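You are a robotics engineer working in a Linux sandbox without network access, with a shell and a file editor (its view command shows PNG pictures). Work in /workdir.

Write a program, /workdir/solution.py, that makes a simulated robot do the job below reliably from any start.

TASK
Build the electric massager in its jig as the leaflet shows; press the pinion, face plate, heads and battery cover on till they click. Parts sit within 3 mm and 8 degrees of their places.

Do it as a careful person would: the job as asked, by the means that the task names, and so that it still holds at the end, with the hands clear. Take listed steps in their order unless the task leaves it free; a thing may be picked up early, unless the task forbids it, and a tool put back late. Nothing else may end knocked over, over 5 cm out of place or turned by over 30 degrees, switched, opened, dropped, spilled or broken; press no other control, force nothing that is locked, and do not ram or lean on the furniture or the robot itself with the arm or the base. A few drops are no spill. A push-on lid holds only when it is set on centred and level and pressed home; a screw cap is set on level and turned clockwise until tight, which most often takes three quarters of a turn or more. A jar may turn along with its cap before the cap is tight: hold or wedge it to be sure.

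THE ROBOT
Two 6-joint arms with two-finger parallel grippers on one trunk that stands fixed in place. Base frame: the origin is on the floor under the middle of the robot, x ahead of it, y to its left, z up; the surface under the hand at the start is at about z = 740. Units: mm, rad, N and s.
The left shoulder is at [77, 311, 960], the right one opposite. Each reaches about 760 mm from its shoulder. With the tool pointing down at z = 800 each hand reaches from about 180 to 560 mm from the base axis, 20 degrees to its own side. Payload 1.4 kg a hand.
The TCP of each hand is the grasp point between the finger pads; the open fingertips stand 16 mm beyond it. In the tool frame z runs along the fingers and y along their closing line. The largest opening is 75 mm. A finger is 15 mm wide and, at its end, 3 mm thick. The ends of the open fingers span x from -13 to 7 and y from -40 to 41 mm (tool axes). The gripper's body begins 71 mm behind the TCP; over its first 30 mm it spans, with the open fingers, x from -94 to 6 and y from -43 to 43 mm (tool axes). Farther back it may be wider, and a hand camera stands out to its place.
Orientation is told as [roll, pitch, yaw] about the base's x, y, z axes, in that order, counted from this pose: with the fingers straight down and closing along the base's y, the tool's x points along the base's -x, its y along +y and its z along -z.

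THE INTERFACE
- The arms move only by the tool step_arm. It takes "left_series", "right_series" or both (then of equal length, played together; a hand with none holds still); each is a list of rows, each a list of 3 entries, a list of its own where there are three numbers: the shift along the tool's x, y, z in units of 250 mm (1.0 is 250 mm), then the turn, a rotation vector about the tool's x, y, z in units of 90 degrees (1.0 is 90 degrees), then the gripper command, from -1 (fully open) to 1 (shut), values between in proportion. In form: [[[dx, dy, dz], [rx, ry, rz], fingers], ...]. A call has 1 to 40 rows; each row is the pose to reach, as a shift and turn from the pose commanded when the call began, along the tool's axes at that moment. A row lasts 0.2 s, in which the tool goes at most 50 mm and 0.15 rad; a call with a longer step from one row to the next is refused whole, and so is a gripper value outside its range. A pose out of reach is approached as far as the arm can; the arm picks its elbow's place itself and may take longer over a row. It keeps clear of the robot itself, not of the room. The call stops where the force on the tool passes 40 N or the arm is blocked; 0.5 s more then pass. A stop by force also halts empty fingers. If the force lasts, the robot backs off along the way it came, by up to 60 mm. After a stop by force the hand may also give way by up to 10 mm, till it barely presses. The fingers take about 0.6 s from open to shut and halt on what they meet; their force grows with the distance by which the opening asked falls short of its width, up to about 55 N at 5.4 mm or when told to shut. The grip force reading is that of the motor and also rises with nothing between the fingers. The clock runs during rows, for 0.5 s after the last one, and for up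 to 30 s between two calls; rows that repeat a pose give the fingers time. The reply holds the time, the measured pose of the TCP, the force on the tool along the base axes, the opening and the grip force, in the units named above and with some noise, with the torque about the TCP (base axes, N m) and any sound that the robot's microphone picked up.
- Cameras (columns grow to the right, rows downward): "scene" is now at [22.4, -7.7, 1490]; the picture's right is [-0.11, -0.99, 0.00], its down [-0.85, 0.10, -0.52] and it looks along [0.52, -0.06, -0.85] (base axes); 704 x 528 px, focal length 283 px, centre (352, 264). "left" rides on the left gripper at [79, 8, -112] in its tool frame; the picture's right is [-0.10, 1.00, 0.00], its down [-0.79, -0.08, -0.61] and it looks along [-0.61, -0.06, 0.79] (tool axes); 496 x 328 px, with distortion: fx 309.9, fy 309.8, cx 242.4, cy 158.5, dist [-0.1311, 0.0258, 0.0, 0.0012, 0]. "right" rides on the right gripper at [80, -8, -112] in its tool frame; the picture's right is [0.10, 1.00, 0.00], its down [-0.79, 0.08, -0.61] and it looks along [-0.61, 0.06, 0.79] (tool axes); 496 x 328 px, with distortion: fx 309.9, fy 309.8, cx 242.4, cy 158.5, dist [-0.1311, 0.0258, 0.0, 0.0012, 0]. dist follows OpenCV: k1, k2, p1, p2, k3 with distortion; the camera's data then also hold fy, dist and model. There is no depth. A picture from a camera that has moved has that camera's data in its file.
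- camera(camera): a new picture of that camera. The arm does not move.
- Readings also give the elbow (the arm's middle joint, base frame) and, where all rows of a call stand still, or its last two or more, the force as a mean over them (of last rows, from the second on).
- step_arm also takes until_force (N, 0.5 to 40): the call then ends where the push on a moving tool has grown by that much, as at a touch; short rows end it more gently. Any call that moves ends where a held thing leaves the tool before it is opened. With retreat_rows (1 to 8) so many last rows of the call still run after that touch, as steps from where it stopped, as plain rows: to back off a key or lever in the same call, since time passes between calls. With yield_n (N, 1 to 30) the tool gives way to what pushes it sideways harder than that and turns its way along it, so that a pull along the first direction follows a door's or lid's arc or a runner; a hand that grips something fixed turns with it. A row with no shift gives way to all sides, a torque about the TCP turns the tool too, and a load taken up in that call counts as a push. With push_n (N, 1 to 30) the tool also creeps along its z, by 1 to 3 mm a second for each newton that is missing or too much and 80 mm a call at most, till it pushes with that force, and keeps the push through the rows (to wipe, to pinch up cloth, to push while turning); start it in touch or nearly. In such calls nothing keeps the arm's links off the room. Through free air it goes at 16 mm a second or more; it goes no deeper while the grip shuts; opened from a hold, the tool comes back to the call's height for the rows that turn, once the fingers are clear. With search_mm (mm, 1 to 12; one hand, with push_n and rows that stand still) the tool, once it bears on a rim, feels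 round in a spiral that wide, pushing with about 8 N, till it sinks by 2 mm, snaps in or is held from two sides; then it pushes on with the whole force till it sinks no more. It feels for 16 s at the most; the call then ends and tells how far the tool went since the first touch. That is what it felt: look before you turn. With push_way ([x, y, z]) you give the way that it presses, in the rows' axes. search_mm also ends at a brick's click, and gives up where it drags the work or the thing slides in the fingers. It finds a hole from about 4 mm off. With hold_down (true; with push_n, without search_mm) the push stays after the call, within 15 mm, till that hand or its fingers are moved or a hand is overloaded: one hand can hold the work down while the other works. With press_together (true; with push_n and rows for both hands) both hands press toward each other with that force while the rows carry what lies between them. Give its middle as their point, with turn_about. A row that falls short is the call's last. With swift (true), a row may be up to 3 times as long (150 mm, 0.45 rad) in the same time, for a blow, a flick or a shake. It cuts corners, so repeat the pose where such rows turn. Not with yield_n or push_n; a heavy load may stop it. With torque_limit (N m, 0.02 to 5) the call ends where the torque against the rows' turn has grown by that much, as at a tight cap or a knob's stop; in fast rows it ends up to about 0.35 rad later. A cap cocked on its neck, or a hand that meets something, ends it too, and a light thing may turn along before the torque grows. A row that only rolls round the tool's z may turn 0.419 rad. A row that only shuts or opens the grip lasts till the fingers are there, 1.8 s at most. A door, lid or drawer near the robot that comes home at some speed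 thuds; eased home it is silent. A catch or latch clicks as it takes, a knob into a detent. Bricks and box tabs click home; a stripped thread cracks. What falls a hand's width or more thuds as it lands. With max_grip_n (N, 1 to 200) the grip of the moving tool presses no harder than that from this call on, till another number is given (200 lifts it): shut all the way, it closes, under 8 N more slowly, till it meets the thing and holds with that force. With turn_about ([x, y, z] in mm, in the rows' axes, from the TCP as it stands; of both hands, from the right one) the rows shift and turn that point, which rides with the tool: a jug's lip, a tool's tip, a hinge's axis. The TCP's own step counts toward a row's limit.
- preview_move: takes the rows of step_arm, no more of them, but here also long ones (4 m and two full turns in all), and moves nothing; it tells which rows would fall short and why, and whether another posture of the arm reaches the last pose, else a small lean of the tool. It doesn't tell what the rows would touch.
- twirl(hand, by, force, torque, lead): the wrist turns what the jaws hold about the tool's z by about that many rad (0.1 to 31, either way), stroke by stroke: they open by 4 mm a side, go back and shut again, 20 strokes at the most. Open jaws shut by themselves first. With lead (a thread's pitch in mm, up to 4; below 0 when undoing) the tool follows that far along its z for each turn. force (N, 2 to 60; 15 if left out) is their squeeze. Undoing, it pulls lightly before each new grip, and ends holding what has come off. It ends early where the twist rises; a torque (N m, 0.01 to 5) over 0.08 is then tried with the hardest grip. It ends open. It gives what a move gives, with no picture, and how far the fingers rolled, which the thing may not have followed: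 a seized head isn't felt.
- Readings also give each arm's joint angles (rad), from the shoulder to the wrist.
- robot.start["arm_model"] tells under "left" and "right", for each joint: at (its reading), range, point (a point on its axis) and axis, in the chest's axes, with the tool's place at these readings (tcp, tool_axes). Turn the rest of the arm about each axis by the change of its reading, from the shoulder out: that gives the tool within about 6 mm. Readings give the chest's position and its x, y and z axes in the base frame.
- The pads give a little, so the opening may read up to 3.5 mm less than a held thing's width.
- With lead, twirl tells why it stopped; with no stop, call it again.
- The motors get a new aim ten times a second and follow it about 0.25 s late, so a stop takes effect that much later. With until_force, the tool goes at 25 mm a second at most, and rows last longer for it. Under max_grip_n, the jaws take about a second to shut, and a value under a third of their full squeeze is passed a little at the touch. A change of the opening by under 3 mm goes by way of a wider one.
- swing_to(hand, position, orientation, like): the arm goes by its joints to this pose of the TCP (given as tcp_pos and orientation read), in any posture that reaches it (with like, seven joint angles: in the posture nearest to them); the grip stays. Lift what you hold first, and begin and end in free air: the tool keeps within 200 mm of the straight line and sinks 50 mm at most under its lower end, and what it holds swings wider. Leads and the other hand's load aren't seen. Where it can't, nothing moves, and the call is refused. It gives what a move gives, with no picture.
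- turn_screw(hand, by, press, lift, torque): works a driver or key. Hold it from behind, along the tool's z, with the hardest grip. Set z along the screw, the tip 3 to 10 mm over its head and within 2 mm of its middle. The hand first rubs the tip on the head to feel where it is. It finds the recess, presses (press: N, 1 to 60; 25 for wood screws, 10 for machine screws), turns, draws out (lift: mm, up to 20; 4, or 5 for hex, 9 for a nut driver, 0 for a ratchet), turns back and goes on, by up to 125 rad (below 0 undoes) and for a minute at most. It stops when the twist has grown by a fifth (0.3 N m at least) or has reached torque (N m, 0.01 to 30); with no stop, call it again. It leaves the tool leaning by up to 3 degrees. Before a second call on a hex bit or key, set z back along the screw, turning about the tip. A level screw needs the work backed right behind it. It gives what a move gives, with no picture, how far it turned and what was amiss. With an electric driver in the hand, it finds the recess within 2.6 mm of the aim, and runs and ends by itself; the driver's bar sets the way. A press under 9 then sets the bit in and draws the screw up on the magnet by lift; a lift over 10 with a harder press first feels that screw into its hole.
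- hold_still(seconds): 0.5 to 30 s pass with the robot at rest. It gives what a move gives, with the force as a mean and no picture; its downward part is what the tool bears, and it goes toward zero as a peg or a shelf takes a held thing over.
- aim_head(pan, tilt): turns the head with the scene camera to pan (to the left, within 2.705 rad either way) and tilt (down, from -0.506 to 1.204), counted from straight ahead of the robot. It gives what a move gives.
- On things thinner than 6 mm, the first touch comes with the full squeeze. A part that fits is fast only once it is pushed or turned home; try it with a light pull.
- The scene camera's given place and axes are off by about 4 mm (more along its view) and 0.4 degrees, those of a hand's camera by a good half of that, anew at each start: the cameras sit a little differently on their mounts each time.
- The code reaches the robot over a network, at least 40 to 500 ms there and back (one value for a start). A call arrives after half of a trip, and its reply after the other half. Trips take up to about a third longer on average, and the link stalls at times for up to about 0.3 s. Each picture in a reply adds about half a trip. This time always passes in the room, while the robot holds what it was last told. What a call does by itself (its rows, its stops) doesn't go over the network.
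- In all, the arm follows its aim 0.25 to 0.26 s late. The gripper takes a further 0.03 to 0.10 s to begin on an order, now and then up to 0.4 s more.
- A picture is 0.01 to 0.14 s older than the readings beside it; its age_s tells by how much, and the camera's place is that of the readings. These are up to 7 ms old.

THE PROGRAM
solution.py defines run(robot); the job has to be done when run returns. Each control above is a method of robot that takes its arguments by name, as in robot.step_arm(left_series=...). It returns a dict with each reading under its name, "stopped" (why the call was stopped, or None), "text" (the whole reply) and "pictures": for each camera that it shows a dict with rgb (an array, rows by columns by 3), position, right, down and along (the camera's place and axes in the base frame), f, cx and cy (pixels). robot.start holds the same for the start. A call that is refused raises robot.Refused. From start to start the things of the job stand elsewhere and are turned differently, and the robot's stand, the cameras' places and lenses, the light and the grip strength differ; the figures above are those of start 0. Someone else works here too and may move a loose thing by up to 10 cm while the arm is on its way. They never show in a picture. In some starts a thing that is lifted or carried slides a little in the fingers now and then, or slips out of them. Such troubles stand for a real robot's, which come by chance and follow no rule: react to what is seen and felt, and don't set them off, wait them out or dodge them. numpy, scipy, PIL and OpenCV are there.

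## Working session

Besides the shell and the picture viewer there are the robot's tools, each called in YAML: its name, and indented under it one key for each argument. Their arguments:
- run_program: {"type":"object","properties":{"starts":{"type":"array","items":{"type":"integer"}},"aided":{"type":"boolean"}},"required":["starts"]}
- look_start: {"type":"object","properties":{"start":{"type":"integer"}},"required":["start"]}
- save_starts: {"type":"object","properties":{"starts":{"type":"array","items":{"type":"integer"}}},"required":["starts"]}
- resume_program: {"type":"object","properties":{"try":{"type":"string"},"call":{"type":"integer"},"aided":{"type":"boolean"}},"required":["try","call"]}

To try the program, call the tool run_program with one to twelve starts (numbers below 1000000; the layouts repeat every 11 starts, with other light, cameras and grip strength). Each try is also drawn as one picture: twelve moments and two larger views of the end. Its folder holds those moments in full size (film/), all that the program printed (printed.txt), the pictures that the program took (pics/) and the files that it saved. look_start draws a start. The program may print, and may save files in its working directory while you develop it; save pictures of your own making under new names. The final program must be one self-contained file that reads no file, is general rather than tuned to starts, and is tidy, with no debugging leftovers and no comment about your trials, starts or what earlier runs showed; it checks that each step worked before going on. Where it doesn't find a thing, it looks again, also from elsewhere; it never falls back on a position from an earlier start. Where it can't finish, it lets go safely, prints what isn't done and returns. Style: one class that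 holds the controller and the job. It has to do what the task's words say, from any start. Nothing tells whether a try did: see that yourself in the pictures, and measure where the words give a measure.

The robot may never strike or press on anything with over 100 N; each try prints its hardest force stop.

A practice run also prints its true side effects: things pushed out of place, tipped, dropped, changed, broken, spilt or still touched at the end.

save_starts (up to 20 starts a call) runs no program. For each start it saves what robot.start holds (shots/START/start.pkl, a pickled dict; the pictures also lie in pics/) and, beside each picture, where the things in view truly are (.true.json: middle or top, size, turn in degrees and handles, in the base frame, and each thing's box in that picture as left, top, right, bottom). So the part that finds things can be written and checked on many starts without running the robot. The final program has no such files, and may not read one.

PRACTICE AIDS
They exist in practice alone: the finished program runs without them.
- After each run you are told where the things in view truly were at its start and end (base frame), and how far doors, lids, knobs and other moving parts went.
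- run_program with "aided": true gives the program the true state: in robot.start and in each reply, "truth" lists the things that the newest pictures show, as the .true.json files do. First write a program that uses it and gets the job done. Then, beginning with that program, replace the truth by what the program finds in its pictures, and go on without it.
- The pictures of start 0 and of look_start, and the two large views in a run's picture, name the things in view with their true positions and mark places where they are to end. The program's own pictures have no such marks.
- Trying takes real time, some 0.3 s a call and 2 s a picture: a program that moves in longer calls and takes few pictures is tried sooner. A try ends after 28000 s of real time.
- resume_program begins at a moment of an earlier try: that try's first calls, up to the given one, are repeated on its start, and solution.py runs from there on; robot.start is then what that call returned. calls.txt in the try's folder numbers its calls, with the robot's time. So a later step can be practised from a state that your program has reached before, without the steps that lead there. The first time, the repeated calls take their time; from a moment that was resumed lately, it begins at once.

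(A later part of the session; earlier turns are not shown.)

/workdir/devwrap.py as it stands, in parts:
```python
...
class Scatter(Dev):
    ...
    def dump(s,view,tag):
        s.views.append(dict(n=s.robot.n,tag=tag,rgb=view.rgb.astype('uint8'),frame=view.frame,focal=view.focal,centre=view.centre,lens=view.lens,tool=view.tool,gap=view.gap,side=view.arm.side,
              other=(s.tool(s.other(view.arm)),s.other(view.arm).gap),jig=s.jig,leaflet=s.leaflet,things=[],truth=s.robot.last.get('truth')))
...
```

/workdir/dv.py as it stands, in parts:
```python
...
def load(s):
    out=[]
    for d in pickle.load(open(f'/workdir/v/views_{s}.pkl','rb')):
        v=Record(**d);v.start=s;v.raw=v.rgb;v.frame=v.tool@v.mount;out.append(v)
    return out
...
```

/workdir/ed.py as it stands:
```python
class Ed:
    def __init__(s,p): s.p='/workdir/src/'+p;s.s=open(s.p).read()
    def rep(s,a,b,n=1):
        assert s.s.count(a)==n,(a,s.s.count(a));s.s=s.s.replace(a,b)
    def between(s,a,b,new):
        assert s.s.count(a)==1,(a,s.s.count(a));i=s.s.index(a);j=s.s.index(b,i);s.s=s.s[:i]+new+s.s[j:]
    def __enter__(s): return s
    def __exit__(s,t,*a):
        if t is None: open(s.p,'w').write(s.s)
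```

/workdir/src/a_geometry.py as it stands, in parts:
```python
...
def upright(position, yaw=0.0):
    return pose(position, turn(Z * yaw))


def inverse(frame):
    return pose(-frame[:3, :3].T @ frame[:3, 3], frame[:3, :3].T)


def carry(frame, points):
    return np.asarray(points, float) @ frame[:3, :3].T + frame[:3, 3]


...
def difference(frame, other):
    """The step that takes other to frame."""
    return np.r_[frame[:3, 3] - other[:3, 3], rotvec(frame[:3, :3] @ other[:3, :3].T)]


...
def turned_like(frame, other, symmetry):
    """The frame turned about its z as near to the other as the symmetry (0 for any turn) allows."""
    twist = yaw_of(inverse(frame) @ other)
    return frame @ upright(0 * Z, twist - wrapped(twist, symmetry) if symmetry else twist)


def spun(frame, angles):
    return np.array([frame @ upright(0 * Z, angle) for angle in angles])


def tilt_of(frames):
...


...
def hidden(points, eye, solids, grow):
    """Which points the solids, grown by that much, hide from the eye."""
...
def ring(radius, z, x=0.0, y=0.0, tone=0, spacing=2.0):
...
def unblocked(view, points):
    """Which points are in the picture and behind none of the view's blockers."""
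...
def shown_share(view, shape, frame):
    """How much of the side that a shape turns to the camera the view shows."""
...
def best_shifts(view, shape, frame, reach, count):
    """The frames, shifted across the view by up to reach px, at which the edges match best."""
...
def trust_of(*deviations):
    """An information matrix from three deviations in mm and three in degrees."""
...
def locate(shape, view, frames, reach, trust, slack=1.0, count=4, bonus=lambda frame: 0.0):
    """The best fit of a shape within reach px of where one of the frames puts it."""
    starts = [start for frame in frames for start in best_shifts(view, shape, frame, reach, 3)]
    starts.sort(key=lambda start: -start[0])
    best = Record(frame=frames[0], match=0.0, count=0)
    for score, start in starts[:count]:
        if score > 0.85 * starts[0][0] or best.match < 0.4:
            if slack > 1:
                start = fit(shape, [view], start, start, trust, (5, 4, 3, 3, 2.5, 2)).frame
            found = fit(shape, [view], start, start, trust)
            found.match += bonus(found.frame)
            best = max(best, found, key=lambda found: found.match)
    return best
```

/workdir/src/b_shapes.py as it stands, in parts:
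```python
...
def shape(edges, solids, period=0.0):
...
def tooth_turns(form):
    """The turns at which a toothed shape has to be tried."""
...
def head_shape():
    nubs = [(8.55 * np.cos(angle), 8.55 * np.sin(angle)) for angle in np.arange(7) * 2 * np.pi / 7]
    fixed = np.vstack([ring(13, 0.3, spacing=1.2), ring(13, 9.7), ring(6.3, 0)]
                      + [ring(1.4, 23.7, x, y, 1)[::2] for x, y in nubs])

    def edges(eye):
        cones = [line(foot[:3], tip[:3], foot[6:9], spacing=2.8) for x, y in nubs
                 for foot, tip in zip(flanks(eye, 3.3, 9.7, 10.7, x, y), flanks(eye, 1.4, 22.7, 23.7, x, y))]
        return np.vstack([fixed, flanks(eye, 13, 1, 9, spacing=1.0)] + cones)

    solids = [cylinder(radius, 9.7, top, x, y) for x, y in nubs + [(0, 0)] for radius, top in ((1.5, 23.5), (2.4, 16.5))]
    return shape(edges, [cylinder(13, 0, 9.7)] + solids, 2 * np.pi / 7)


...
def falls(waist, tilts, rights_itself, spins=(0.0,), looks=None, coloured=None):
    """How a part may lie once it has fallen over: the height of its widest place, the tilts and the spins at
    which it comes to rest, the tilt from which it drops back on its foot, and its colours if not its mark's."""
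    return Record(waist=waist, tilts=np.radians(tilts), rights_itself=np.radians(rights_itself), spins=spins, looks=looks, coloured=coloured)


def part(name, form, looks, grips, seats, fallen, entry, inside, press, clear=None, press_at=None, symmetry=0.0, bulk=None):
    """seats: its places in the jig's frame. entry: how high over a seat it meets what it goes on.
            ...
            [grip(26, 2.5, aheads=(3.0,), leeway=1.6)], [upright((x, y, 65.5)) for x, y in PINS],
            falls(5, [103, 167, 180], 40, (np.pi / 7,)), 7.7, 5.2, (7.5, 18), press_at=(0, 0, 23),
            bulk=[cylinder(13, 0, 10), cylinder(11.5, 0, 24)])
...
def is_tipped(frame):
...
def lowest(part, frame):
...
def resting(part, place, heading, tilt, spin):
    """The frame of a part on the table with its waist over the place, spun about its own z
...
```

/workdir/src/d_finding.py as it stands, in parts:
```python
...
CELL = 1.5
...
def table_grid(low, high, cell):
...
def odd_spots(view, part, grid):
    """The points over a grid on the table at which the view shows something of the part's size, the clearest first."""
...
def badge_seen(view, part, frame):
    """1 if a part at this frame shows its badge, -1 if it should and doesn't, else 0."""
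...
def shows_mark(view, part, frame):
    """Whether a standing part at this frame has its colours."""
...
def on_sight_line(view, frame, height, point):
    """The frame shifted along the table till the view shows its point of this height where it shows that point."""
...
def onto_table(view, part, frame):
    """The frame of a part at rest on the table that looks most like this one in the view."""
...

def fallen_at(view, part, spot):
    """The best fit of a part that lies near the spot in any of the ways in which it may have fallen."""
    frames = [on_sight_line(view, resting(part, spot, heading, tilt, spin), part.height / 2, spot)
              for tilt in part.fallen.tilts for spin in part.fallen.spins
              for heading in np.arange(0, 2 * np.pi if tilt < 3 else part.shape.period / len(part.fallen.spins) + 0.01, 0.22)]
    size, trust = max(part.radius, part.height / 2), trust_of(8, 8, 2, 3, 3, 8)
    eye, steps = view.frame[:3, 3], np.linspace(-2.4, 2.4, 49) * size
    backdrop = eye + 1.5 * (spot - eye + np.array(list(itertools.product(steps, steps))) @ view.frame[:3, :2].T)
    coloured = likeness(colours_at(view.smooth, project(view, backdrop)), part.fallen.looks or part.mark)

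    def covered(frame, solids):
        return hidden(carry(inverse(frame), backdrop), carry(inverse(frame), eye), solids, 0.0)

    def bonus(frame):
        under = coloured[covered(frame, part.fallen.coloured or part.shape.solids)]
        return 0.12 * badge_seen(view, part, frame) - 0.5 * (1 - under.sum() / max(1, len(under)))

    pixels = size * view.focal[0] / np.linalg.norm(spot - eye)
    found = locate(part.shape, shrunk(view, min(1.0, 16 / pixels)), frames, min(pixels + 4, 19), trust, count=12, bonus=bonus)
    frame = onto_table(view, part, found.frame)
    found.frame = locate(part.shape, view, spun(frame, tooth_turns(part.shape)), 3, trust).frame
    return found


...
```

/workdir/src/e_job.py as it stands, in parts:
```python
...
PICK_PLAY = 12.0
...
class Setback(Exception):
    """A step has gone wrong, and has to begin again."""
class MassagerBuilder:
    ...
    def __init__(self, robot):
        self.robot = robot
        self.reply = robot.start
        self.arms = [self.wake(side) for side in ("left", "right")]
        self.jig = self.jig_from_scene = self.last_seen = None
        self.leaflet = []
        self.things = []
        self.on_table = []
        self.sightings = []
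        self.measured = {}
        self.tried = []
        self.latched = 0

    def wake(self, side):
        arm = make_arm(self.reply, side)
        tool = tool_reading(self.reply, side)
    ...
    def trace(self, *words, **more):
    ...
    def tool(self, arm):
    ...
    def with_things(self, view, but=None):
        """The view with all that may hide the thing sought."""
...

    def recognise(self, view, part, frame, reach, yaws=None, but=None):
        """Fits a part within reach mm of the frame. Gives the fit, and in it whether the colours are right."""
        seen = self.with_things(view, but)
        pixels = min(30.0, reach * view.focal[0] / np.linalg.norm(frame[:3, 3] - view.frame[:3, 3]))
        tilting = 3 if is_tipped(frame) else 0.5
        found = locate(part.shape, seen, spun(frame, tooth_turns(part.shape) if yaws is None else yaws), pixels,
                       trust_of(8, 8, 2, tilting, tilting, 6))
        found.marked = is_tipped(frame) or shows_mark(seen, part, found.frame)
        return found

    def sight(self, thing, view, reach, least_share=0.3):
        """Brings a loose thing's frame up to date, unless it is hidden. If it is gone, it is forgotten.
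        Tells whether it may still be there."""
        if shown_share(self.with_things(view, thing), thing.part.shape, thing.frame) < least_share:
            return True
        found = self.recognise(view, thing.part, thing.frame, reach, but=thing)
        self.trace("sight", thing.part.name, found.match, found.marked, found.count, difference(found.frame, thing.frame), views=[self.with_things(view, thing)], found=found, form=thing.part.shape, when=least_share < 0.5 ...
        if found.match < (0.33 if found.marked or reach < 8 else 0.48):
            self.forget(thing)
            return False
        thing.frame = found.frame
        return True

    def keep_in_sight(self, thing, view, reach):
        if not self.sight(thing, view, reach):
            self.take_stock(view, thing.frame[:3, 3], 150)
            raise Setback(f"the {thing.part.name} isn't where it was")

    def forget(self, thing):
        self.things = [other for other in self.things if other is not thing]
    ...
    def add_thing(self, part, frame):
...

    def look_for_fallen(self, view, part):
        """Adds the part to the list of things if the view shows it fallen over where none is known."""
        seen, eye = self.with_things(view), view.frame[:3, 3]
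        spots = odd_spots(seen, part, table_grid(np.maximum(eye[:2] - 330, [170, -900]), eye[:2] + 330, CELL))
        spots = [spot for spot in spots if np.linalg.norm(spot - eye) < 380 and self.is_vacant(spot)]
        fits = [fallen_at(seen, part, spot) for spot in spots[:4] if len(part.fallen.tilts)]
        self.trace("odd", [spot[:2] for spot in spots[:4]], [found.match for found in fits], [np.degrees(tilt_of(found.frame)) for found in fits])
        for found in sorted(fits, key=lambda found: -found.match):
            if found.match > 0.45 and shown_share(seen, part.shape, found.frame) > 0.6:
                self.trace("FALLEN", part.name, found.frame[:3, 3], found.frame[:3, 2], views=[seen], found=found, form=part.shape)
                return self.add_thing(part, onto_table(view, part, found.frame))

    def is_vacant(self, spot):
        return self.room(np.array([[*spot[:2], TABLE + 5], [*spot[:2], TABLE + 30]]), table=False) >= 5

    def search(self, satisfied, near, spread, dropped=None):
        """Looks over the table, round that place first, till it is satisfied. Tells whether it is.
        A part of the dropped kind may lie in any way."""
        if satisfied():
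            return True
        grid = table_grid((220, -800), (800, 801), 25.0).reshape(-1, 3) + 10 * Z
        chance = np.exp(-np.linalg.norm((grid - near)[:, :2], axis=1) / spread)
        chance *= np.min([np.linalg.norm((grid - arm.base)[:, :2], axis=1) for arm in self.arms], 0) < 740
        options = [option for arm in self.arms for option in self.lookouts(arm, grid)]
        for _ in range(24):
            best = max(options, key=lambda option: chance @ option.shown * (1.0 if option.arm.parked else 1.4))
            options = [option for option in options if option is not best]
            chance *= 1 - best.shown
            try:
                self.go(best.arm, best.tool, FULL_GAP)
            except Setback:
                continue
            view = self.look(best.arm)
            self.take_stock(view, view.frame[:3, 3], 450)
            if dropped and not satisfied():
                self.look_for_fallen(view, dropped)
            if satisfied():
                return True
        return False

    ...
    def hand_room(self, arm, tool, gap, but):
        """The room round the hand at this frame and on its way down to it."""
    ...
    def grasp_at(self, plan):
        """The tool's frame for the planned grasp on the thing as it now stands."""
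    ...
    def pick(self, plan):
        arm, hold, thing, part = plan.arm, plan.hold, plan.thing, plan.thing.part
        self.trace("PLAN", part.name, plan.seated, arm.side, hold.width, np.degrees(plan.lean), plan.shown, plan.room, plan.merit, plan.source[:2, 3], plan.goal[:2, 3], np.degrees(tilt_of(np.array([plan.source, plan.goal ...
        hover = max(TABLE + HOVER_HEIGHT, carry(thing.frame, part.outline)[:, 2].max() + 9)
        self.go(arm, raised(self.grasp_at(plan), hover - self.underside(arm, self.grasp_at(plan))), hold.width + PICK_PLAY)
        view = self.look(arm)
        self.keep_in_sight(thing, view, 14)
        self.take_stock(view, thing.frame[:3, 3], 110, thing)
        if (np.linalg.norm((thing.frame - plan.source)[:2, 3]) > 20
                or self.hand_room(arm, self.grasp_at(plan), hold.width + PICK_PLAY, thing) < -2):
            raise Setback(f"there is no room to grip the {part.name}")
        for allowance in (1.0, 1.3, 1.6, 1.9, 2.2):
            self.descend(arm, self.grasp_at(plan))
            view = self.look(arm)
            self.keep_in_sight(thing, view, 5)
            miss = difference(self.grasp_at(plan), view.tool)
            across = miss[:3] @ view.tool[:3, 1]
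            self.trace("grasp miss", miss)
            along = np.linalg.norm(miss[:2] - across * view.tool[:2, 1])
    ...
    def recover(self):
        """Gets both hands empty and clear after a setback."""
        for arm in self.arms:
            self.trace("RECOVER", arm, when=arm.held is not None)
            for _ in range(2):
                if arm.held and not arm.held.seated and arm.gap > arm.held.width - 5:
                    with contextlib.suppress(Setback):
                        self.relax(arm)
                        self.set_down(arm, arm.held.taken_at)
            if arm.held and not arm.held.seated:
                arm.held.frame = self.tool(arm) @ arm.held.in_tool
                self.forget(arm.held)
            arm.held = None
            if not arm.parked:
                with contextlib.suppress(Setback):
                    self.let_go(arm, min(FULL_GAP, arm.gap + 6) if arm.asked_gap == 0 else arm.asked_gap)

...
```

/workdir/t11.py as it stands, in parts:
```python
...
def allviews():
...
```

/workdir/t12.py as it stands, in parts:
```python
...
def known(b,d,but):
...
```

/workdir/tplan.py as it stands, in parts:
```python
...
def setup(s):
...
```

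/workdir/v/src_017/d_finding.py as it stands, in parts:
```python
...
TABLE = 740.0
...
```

View /workdir/v/m.png

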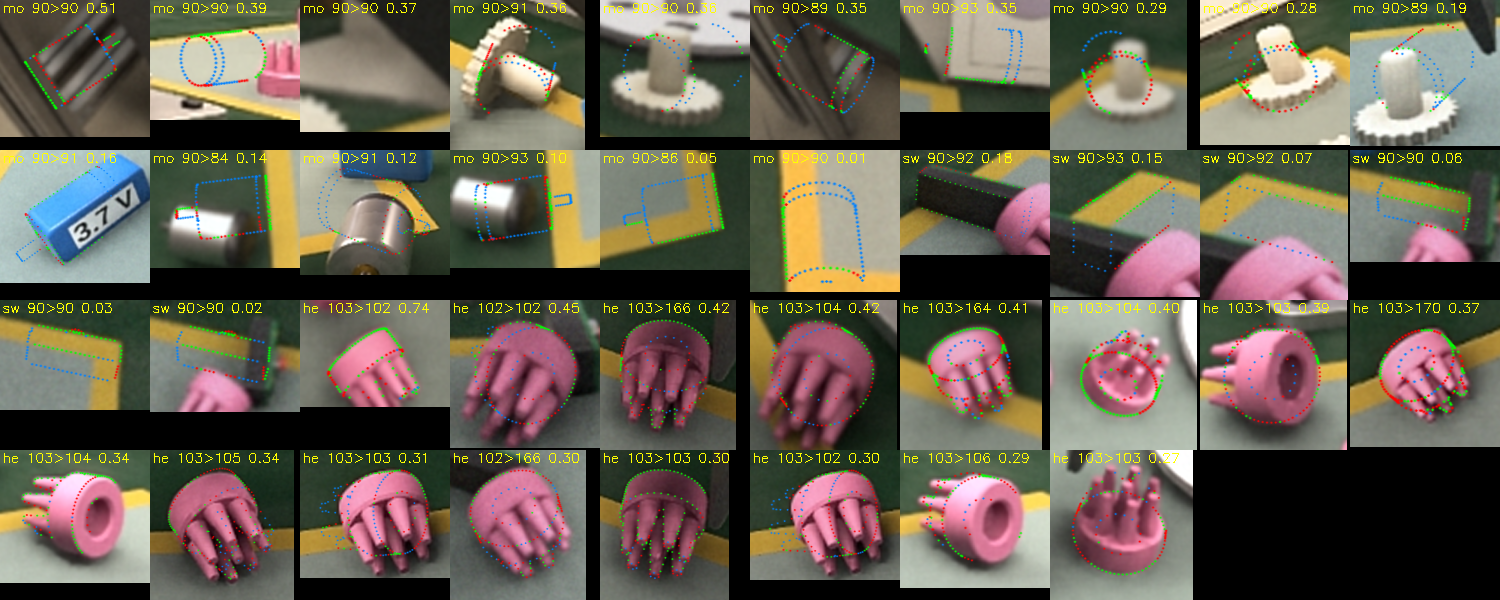

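```bash
cd /workdir && python3 - <<'EOF'
from ed import *
with Ed('a_geometry.py') as e:
    e.rep('starts = [start for frame in frames for start in best_shifts(view, shape, frame, reach, 3)]','starts = [(score + bonus(start), start) for frame in frames for score, start in best_shifts(view, shape, frame, reach, 3)]')
with Ed('d_finding.py') as e:
    e.between('    def covered(frame, solids):','    pixels = size * view.focal[0]','''    def bonus(frame):
        back = inverse(frame)
        under = coloured[hidden(carry(back, backdrop), carry(back, eye), part.fallen.coloured or part.shape.solids, -0.8)]
        return 0.12 * badge_seen(view, part, frame) - 0.5 * (1 - under.sum() / max(1, len(under)))

''')
with Ed('b_shapes.py') as e:
    e.rep('falls(5, [103, 167, 180], 40, (np.pi / 7,))','falls(5, [103, 180], 40, (0.0, 0.3, 0.6))')
    e.rep('''    which it comes to rest, the tilt from which it drops back on its foot, and its colours if not its mark's."""''','''    which it comes to rest, the tilt from which it drops back on its foot, its colours if they aren't those
    of its mark, and the solids that have them if not all do."""''')
    e.rep('''    return Record(waist=waist, tilts=np.radians(tilts), rights_itself=np.radians(rights_itself), spins=spins, looks=looks, coloured=coloured)''','''    return Record(waist=waist, tilts=np.radians(tilts), rights_itself=np.radians(rights_itself), spins=spins,
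                  looks=looks, coloured=coloured)''')
    e.rep('ring(13, 9.7), ring(6.3, 0)]','ring(13, 9.7), ring(6.3, 0, tone=-1, spacing=1.0)]')
EOF
export OMP_NUM_THREADS=1; python3 t13.py 0 motor,switch,head & python3 t13.py 1 motor,switch,head; wait; python3 t14.py; cp v/m.png v/m2.png; python3 t10.py
```

```text
motor time 1.4
  true c8/2:90>95:0.38,0.9 F17/0:90>91:0.44,1.0 c17/1:90>92:0.34,0.9 F14/2:90>89:0.22,0.8 F19/2:90>89:0.53,0.9 c9/0:90>90:0.60,0.9 F17/6:90>90:0.48,1.0 c14/5:90>92:0.30,1.0 c3/1:90>90:0.53,0.8 c9/2:90>90:0.35,0.9
  false 0.54,0.9 0.49,1.0 0.41,1.0 0.40,1.0 0.37,1.0 0.36,1.0 0.41,0.9 0.35,1.0 0.17,1.0
head time 6.0
  true F14/2:103>104:0.60,0.9 F21/5:103>103:0.35,1.0 F14/2:102>104:0.55,0.9 F16/2:102>104:0.42,0.9 c19/2:103>103:0.37,1.0 c16/11:103>105:0.36,1.0 c15/3:102>103:0.40,1.0 c15/11:103>103:0.40,1.0 F11/2:167>174:0.64,1.0 c15/2:180>179:0.80,1.0 c11/3:180>179:0.72,0.9 F10/2:103>102:0.48,0.9 F20/2:103>103:0.40,1.0 F10/2:103>103:0.48,1.0 c19/3:103>103:0.35,0.7 c3/2:103>104:0.43,0.7 c14/2:103>105:0.39,1.0 c12/2:103>105:0.64,1.0 F17/4:102>102:0.48,0.9 F16/2:103>104:0.60,1.0 F17/2:103>104:0.63,1.0 F18/2:103>104:0.64,1.0 c21/8:103>103:0.39,1.0 c16/3:103>101:0.34,1.0 F13/2:103>103:0.47,0.8 F18/2:103>103:0.43,0.8 F6/2:180>179:0.78,1.0 F6/1:180>179:0.79,1.0 c7/1:180>179:0.84,1.0 c16/1:180>179:0.55,1.0 c14/5:103>102:0.43,1.0 c7/5:103>101:0.53,1.0 F6/0:180>179:0.56,0.5 F11/5:180>179:0.56,0.7 c6/5:103>104:0.68,1.0 c9/1:103>103:0.58,1.0 c16/3:103>105:0.54,1.0
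  false 0.78,1.0 0.45,1.0 0.43,1.0 0.44,1.0 0.41,1.0 0.41,1.0 0.39,1.0 0.35,1.0 0.40,0.9
switch time 0.8
  true F4/23:90>90:0.02,0.0 c18/29:90>93:0.15,0.0
  false 0.18,0.0 0.07,0.0 0.06,0.0 0.03,0.0
   60 odd [[306.5 239.9] [330.5 226.4] [404.0 206.9] [335.0 430.4]] [0.51 0.12 0.10 0.00] [93.9 91.0 88.3 89.7]
   60 FALLEN motor [306.1 242.1 751.3] [-0.78 -0.62 -0.07]
60 8.9 [(array([305.43, 242.59, 751.91]), array([-0.78, -0.62, -0.  ]))]
   62 odd [[332.0 226.8] [308.0 240.3] [333.5 430.8] [353.0 195.3]] [0.08 0.53 0.18 0.13] [90.5 89.1 90.4 89.8]
   62 FALLEN motor [306.3 242.3 751.4] [-0.80 -0.60 0.02]
62 6.7 [(array([306.18, 242.26, 751.9 ]), array([-0.8, -0.6,  0. ]))]
   64 odd [[581.0 436.3] [384.5 203.8] [477.5 206.8] [663.5 398.8]] [0.00 0.00 0.16 0.00] [90.3 89.8 90.2 89.8]
64 6.9 []
   66 odd [[407.0 212.6] [305.0 253.1] [336.5 436.1] [345.5 244.1]] [0.25 0.30 0.11 0.31] [90.4 93.1 90.0 89.8]
66 5.2 []
   68 odd [[342.5 -45.1] [449.0 -49.6] [599.0 103.4] [267.5 -43.6]] [0.15 0.34 0.00 0.00] [88.9 90.1 89.9 90.0]
68 5.6 []
   70 odd [[303.5 244.2] [333.5 440.7] [258.5 475.2] [258.5 556.2]] [0.40 0.17 0.00 0.00] [89.8 90.5 90.0 90.0]
70 4.9 []
   72 odd [[584.0 434.8] [479.0 464.8] [548.0 472.3] [630.5 346.3]] [0.00 0.00 0.00 0.49] [91.0 90.2 90.0 90.0]
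72 5.4 []
   74 odd [[338.0 -43.0] [222.5 63.5] [192.5 66.5] [266.0 80.0]] [0.12 0.33 0.32 0.00] [90.3 83.7 89.7 90.1]
74 6.4 []
   368 odd [[476.0 -92.0] [347.0 92.5]] [0.72 0.00] [176.1 89.8]
   368 FALLEN battery cover [454.4 -101.1 760.8] [-0.06 -0.03 -1.00]
368 8.8 [(array([ 452.99, -101.66,  762.1 ]), array([-0., -0., -1.]))]
   371 odd [[470.0 -98.1] [573.5 -62.1] [590.0 -257.1]] [0.55 0.00 0.00] [179.2 91.4 90.2]
   371 FALLEN battery cover [460.7 -100.0 762.8] [-0.01 -0.00 -1.00]
371 10.6 [(array([461.48, -99.78, 762.1 ]), array([ 0.,  0., -1.]))]
```

View /workdir/v/m.png

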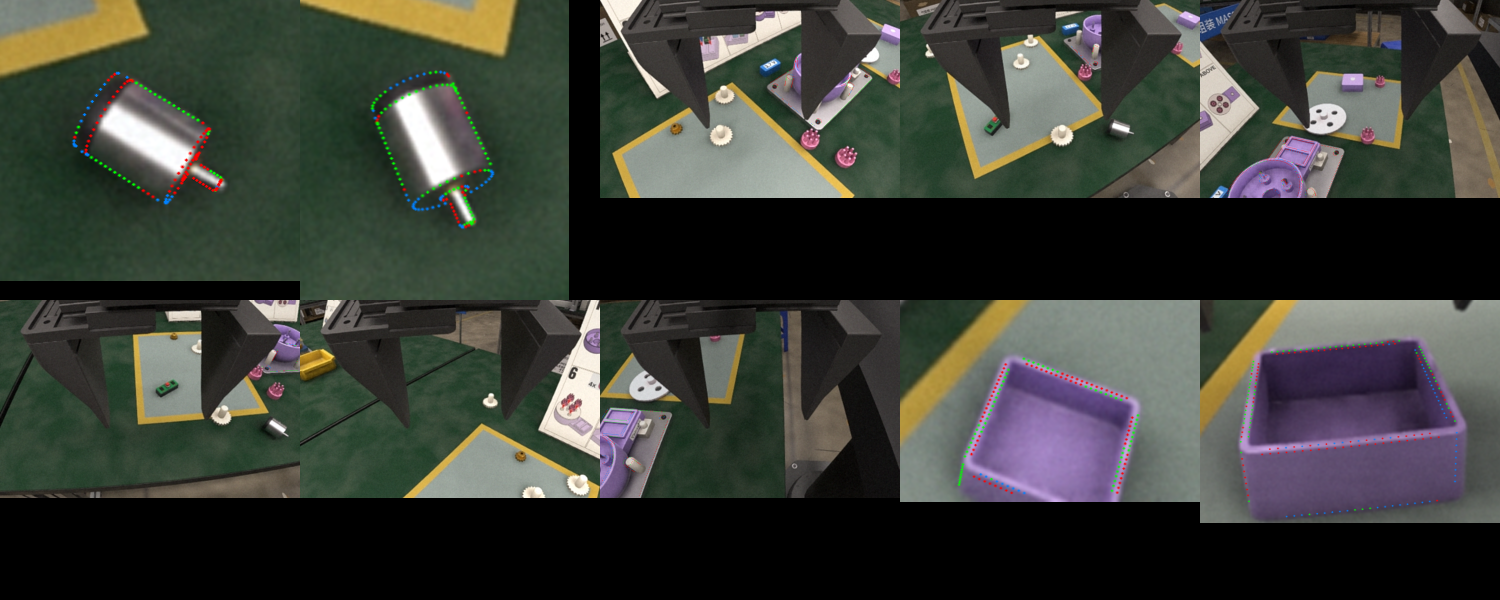

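```bash
cd /workdir && python3 - <<'EOF'
from ed import *
with Ed('d_finding.py') as e:
    e.between('def fallen_at(view, part, spot):','    size, trust = max(part.radius','''def dropped_at(view, part, spot):
    """The best fit of a part whose middle is near the spot, standing or in any way in which it may have fallen."""
    frames = [resting(part, spot, heading, tilt, spin) for tilt in part.fallen.tilts if tilt < 3
              for spin in part.fallen.spins for heading in np.arange(0, 6.2, 0.22)]
    frames += [resting(part, spot, heading, tilt, 0.0) for tilt in (0, *part.fallen.tilts) if not 0 < tilt < 3
               for heading in np.arange(0, part.shape.period + 0.01, 0.15)]
    frames = [on_sight_line(view, frame, part.height / 2, spot) for frame in frames]
''')
with Ed('e_job.py') as e:
    e.between('    def recognise(self','    def keep_in_sight(self','''    def recognise(self, view, part, frame, reach, yaws=None, but=None):
        """Fits a part within reach mm of the frame. Gives the fit, and in it whether the colours are right."""
        seen = self.with_things(view, but)
        pixels = min(30.0, reach * view.focal[0] / np.linalg.norm(frame[:3, 3] - view.frame[:3, 3]))
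        tilting = 3 if is_tipped(frame) else 0.5
        found = locate(part.shape, seen, spun(frame, tooth_turns(part.shape) if yaws is None else yaws), pixels,
                       trust_of(8, 8, 2, tilting, tilting, 6))
        found.marked = is_tipped(frame) or shows_mark(seen, part, found.frame)
        return found

    def sight(self, thing, view, reach, least_share=0.3):
        """Brings a loose thing's frame up to date, unless it is hidden. If it is gone, it is forgotten.
        Tells whether it may still be there."""
        part, seen = thing.part, self.with_things(view, thing)
        if shown_share(seen, part.shape, thing.frame) < least_share:
            return True
        if part.name in self.dropped and reach > 8 and lowest(part, thing.frame) < TABLE + 8:
            found, least = dropped_at(seen, part, carry(thing.frame, Z * part.height / 2)), 0.25
        else:
            found = self.recognise(view, part, thing.frame, reach, but=thing)
            least = 0.22 if is_tipped(thing.frame) else 0.33 if found.marked or reach < 8 else 0.48
        self.trace("sight", part.name, found.match, least, found.count, difference(found.frame, thing.frame), views=[seen], found=found, form=part.shape, when=least_share < 0.5 or found.match < least)
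        if found.match < least:
            self.forget(thing)
            return False
        thing.frame = found.frame
        return True

''')
    e.between('    def look_for_fallen(self','    def is_vacant(self','''    def look_for_dropped(self, view, part):
        """Adds the part to the list of things if the view shows it, lying in any way, where none is known.
        It has to be the plainer the farther it is from where it was lost, and the more often it was guessed there."""
        seen, eye = self.with_things(view), view.frame[:3, 3]
        spots = odd_spots(seen, part, table_grid(np.maximum(eye[:2] - 330, [200, -900]), eye[:2] + 330, CELL))
        spots = [spot for spot in spots if np.linalg.norm(spot - eye) < 380 and self.is_vacant(spot)]
        best, margin = None, 0.0
        for spot in spots[:4]:
            found = dropped_at(seen, part, spot)
            least = (0.32 + 0.0004 * np.linalg.norm((spot - self.last_seen)[:2])
                     + 0.04 * sum(np.linalg.norm((guess - found.frame)[:2, 3]) < 25 for guess in self.guesses))
            self.trace("odd", spot[:2], found.match, least, np.degrees(tilt_of(found.frame)), when=found.match > 0.2)
            if found.match - least > margin and shown_share(seen, part.shape, found.frame) > 0.6:
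                best, margin = found, found.match - least
        if best:
            self.trace("FALLEN", part.name, best.frame[:3, 3], best.frame[:3, 2], views=[seen], found=best, form=part.shape)
            self.guesses.append(best.frame)
            self.dropped.add(part.name)
            self.add_thing(part, onto_table(view, part, best.frame))

''')
    e.rep('self.look_for_fallen(view, dropped)','self.look_for_dropped(view, lost)')
    e.rep('if dropped and not satisfied():','if lost and not satisfied():')
    e.rep('''near, spread, dropped=None):
        """Looks over the table, round that place first, till it is satisfied. Tells whether it is.
        A part of the dropped kind may lie in any way."""''','''near, spread, lost=None):
        """Looks over the table, round that place first, till it is satisfied. Tells whether it is.
        A part of the lost kind may have fallen over."""''')
    e.rep('''        self.tried = []
        self.latched = 0
''','''        self.tried = []
        self.guesses = []
        self.dropped = set()
        self.latched = 0
''')
    e.rep('''                arm.held.frame = self.tool(arm) @ arm.held.in_tool
                self.forget(arm.held)
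''','''                arm.held.frame = self.tool(arm) @ arm.held.in_tool
                self.dropped.add(arm.held.part.name)
                self.forget(arm.held)
''')
    e.rep('''        if (np.linalg.norm((thing.frame - plan.source)[:2, 3]) > 20
                or self.hand_room(arm, self.grasp_at(plan), hold.width + PICK_PLAY, thing) < -2):
''','''        moved = difference(turned_like(thing.frame, plan.source, part.symmetry), plan.source)
        if np.linalg.norm(moved[:2]) > 20 or np.linalg.norm(moved[3:]) > 0.4:
            raise Setback(f"the {part.name} doesn't lie as it was thought to")
        if self.hand_room(arm, self.grasp_at(plan), hold.width + PICK_PLAY, thing) < -2:
''')
EOF
cat > t15.py <<'EOF'
from t12 import *
b=setup(0);out=[];half=int(sys.argv[1]);rng=np.random.default_rng(0);cnt=collections.Counter()
for i,d in enumerate(allviews()):
    if i%2!=half or d['tag']=='far': continue
    v=mk(d,b);eye=v.frame[:3,3]
    for t in d['all']:
        c=np.array(t['centre']);part=KIND[t['name']]
        if np.linalg.norm(c-v.tool[:3,3])>70 or cnt[part.name,t['tilt']>3]>=6: continue
        known(b,d,t);seen=b.with_things(v)
        if unblocked(seen,c+12*np.array([[1,0,0],[-1,0,0],[0,1,0],[0,-1,0],[0,0,1]])).mean()<0.8: continue
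        cnt[part.name,t['tilt']>3]+=1
        f=dropped_at(seen,part,c)
        up=b.recognise(v,part,upright([c[0],c[1],740]),10,np.arange(0,part.symmetry,0.2) if part.symmetry else None)
        out.append((part.name,t['tilt'],f"{t['tilt']}>{np.degrees(tilt_of(f.frame)):.0f}:{f.match:.2f}/{up.match:.2f}{'+' if up.marked else '-'}"))
pickle.dump(out,open(f'v/t15_{half}.pkl','wb'))
EOF
export OMP_NUM_THREADS=1; python3 t15.py 0 & python3 t15.py 1; wait; python3 - <<'EOF'
import pickle
O=sum([pickle.load(open(f'/workdir/v/t15_{h}.pkl','rb')) for h in (0,1)],[])
for n in sorted({o[0] for o in O}):
    for tip in (0,1): print(n,' '.join(o[2] for o in O if o[0]==n and (o[1]>3)==tip))
EOF
```

```text
battery 0>0:0.83/0.86+ 0>1:0.90/0.71+
battery 90>90:0.81/0.40- 180>179:0.77/0.45+ 180>180:0.91/0.55- 90>178:0.90/0.46- 90>90:0.86/0.40- 180>180:0.88/0.47- 180>180:0.75/0.50-
battery cover 0>90:0.53/0.72+ 0>1:0.97/0.80+ 0>0:1.00/0.69+ 0>1:0.98/0.89+ 0>1:1.06/0.83+ 0>1:0.98/0.75+ 0>1:0.98/0.81+ 0>0:0.97/0.81+ 0>1:0.99/0.84+ 0>0:0.99/0.74+
battery cover 180>178:0.65/0.61- 180>180:0.64/0.62-
face plate 0>0:0.80/0.85+ 0>1:0.85/0.87+ 0>0:0.86/0.85+ 0>0:0.89/0.88+ 0>1:0.86/0.83+ 0>0:0.85/0.78+ 0>0:0.85/0.86+ 0>0:0.82/0.87+ 0>0:0.84/0.89+ 0>0:0.86/0.83+ 0>1:0.83/0.83+ 0>0:0.88/0.85+
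face plate 
gear 0>0:0.67/0.73+ 0>0:0.83/0.84+ 0>0:0.84/0.83+ 0>0:0.63/0.66+ 0>0:0.64/0.68+ 0>0:0.67/0.71+ 0>0:0.64/0.71+ 0>0:0.74/0.81+ 0>1:0.80/0.86+ 0>0:0.63/0.67+ 0>0:0.62/0.62+ 0>1:0.77/0.74+
gear 116>117:0.56/0.28+ 116>117:0.70/0.27+ 180>180:0.78/0.23+ 180>180:0.62/0.24+ 116>117:0.75/0.24+ 180>179:0.68/0.23+ 116>116:0.65/0.25+ 116>117:0.40/0.37+ 180>180:0.68/0.33+ 180>180:0.59/0.25+ 116>117:0.54/0.21+ 180>180:0.65/0.26+
head 0>0:0.66/0.63+ 0>0:0.72/0.70+ 0>0:0.68/0.66+ 0>1:0.68/0.65+ 0>0:0.81/0.78+ 0>0:0.75/0.76+ 0>0:0.74/0.72+ 0>0:0.79/0.77+ 0>0:0.81/0.80+ 0>0:0.70/0.64+ 0>0:0.74/0.73+ 0>0:0.78/0.78+
head 102>101:0.60/0.25+ 103>102:0.54/0.25+ 180>179:0.81/0.19+ 103>102:0.51/0.19+ 180>179:0.74/0.23+ 103>103:0.47/0.23+ 102>100:0.52/0.23+ 103>101:0.57/0.26+ 180>179:0.86/0.38+ 167>178:0.61/0.16+ 103>101:0.53/0.20+ 180>180:0.70/0.21+
motor 0>1:0.52/0.64+ 0>2:0.51/0.55+ 0>1:0.36/0.53+ 0>1:0.57/0.52+ 0>1:0.44/0.56+ 0>91:0.44/0.65+ 0>2:0.51/0.61+ 0>1:0.59/0.42+
motor 90>95:0.35/0.18- 90>91:0.49/0.15- 90>90:0.60/0.22- 90>91:0.50/0.21- 90>91:0.53/0.13- 90>90:0.54/0.24-
pinion 0>0:0.60/0.71+ 0>2:0.42/0.43+ 0>1:0.77/0.76+ 0>1:0.65/0.65+ 0>1:0.63/0.64+ 0>1:0.54/0.54+ 0>2:0.75/0.75+ 0>1:0.56/0.57+
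pinion 180>178:0.54/0.33+ 109>108:0.47/0.34+ 109>108:0.41/0.35+ 180>179:0.51/0.31+ 109>108:0.57/0.27+
switch 0>1:0.64/0.62+ 0>1:0.79/0.78+ 0>0:0.54/0.46+ 0>0:0.75/0.65+ 0>2:0.78/0.75+ 0>1:0.80/0.75+ 0>1:0.75/0.75+ 0>1:0.76/0.63+ 0>0:0.64/0.60+ 0>2:0.79/0.73+
switch 90>90:0.34/0.27- 90>89:0.60/0.28-
```

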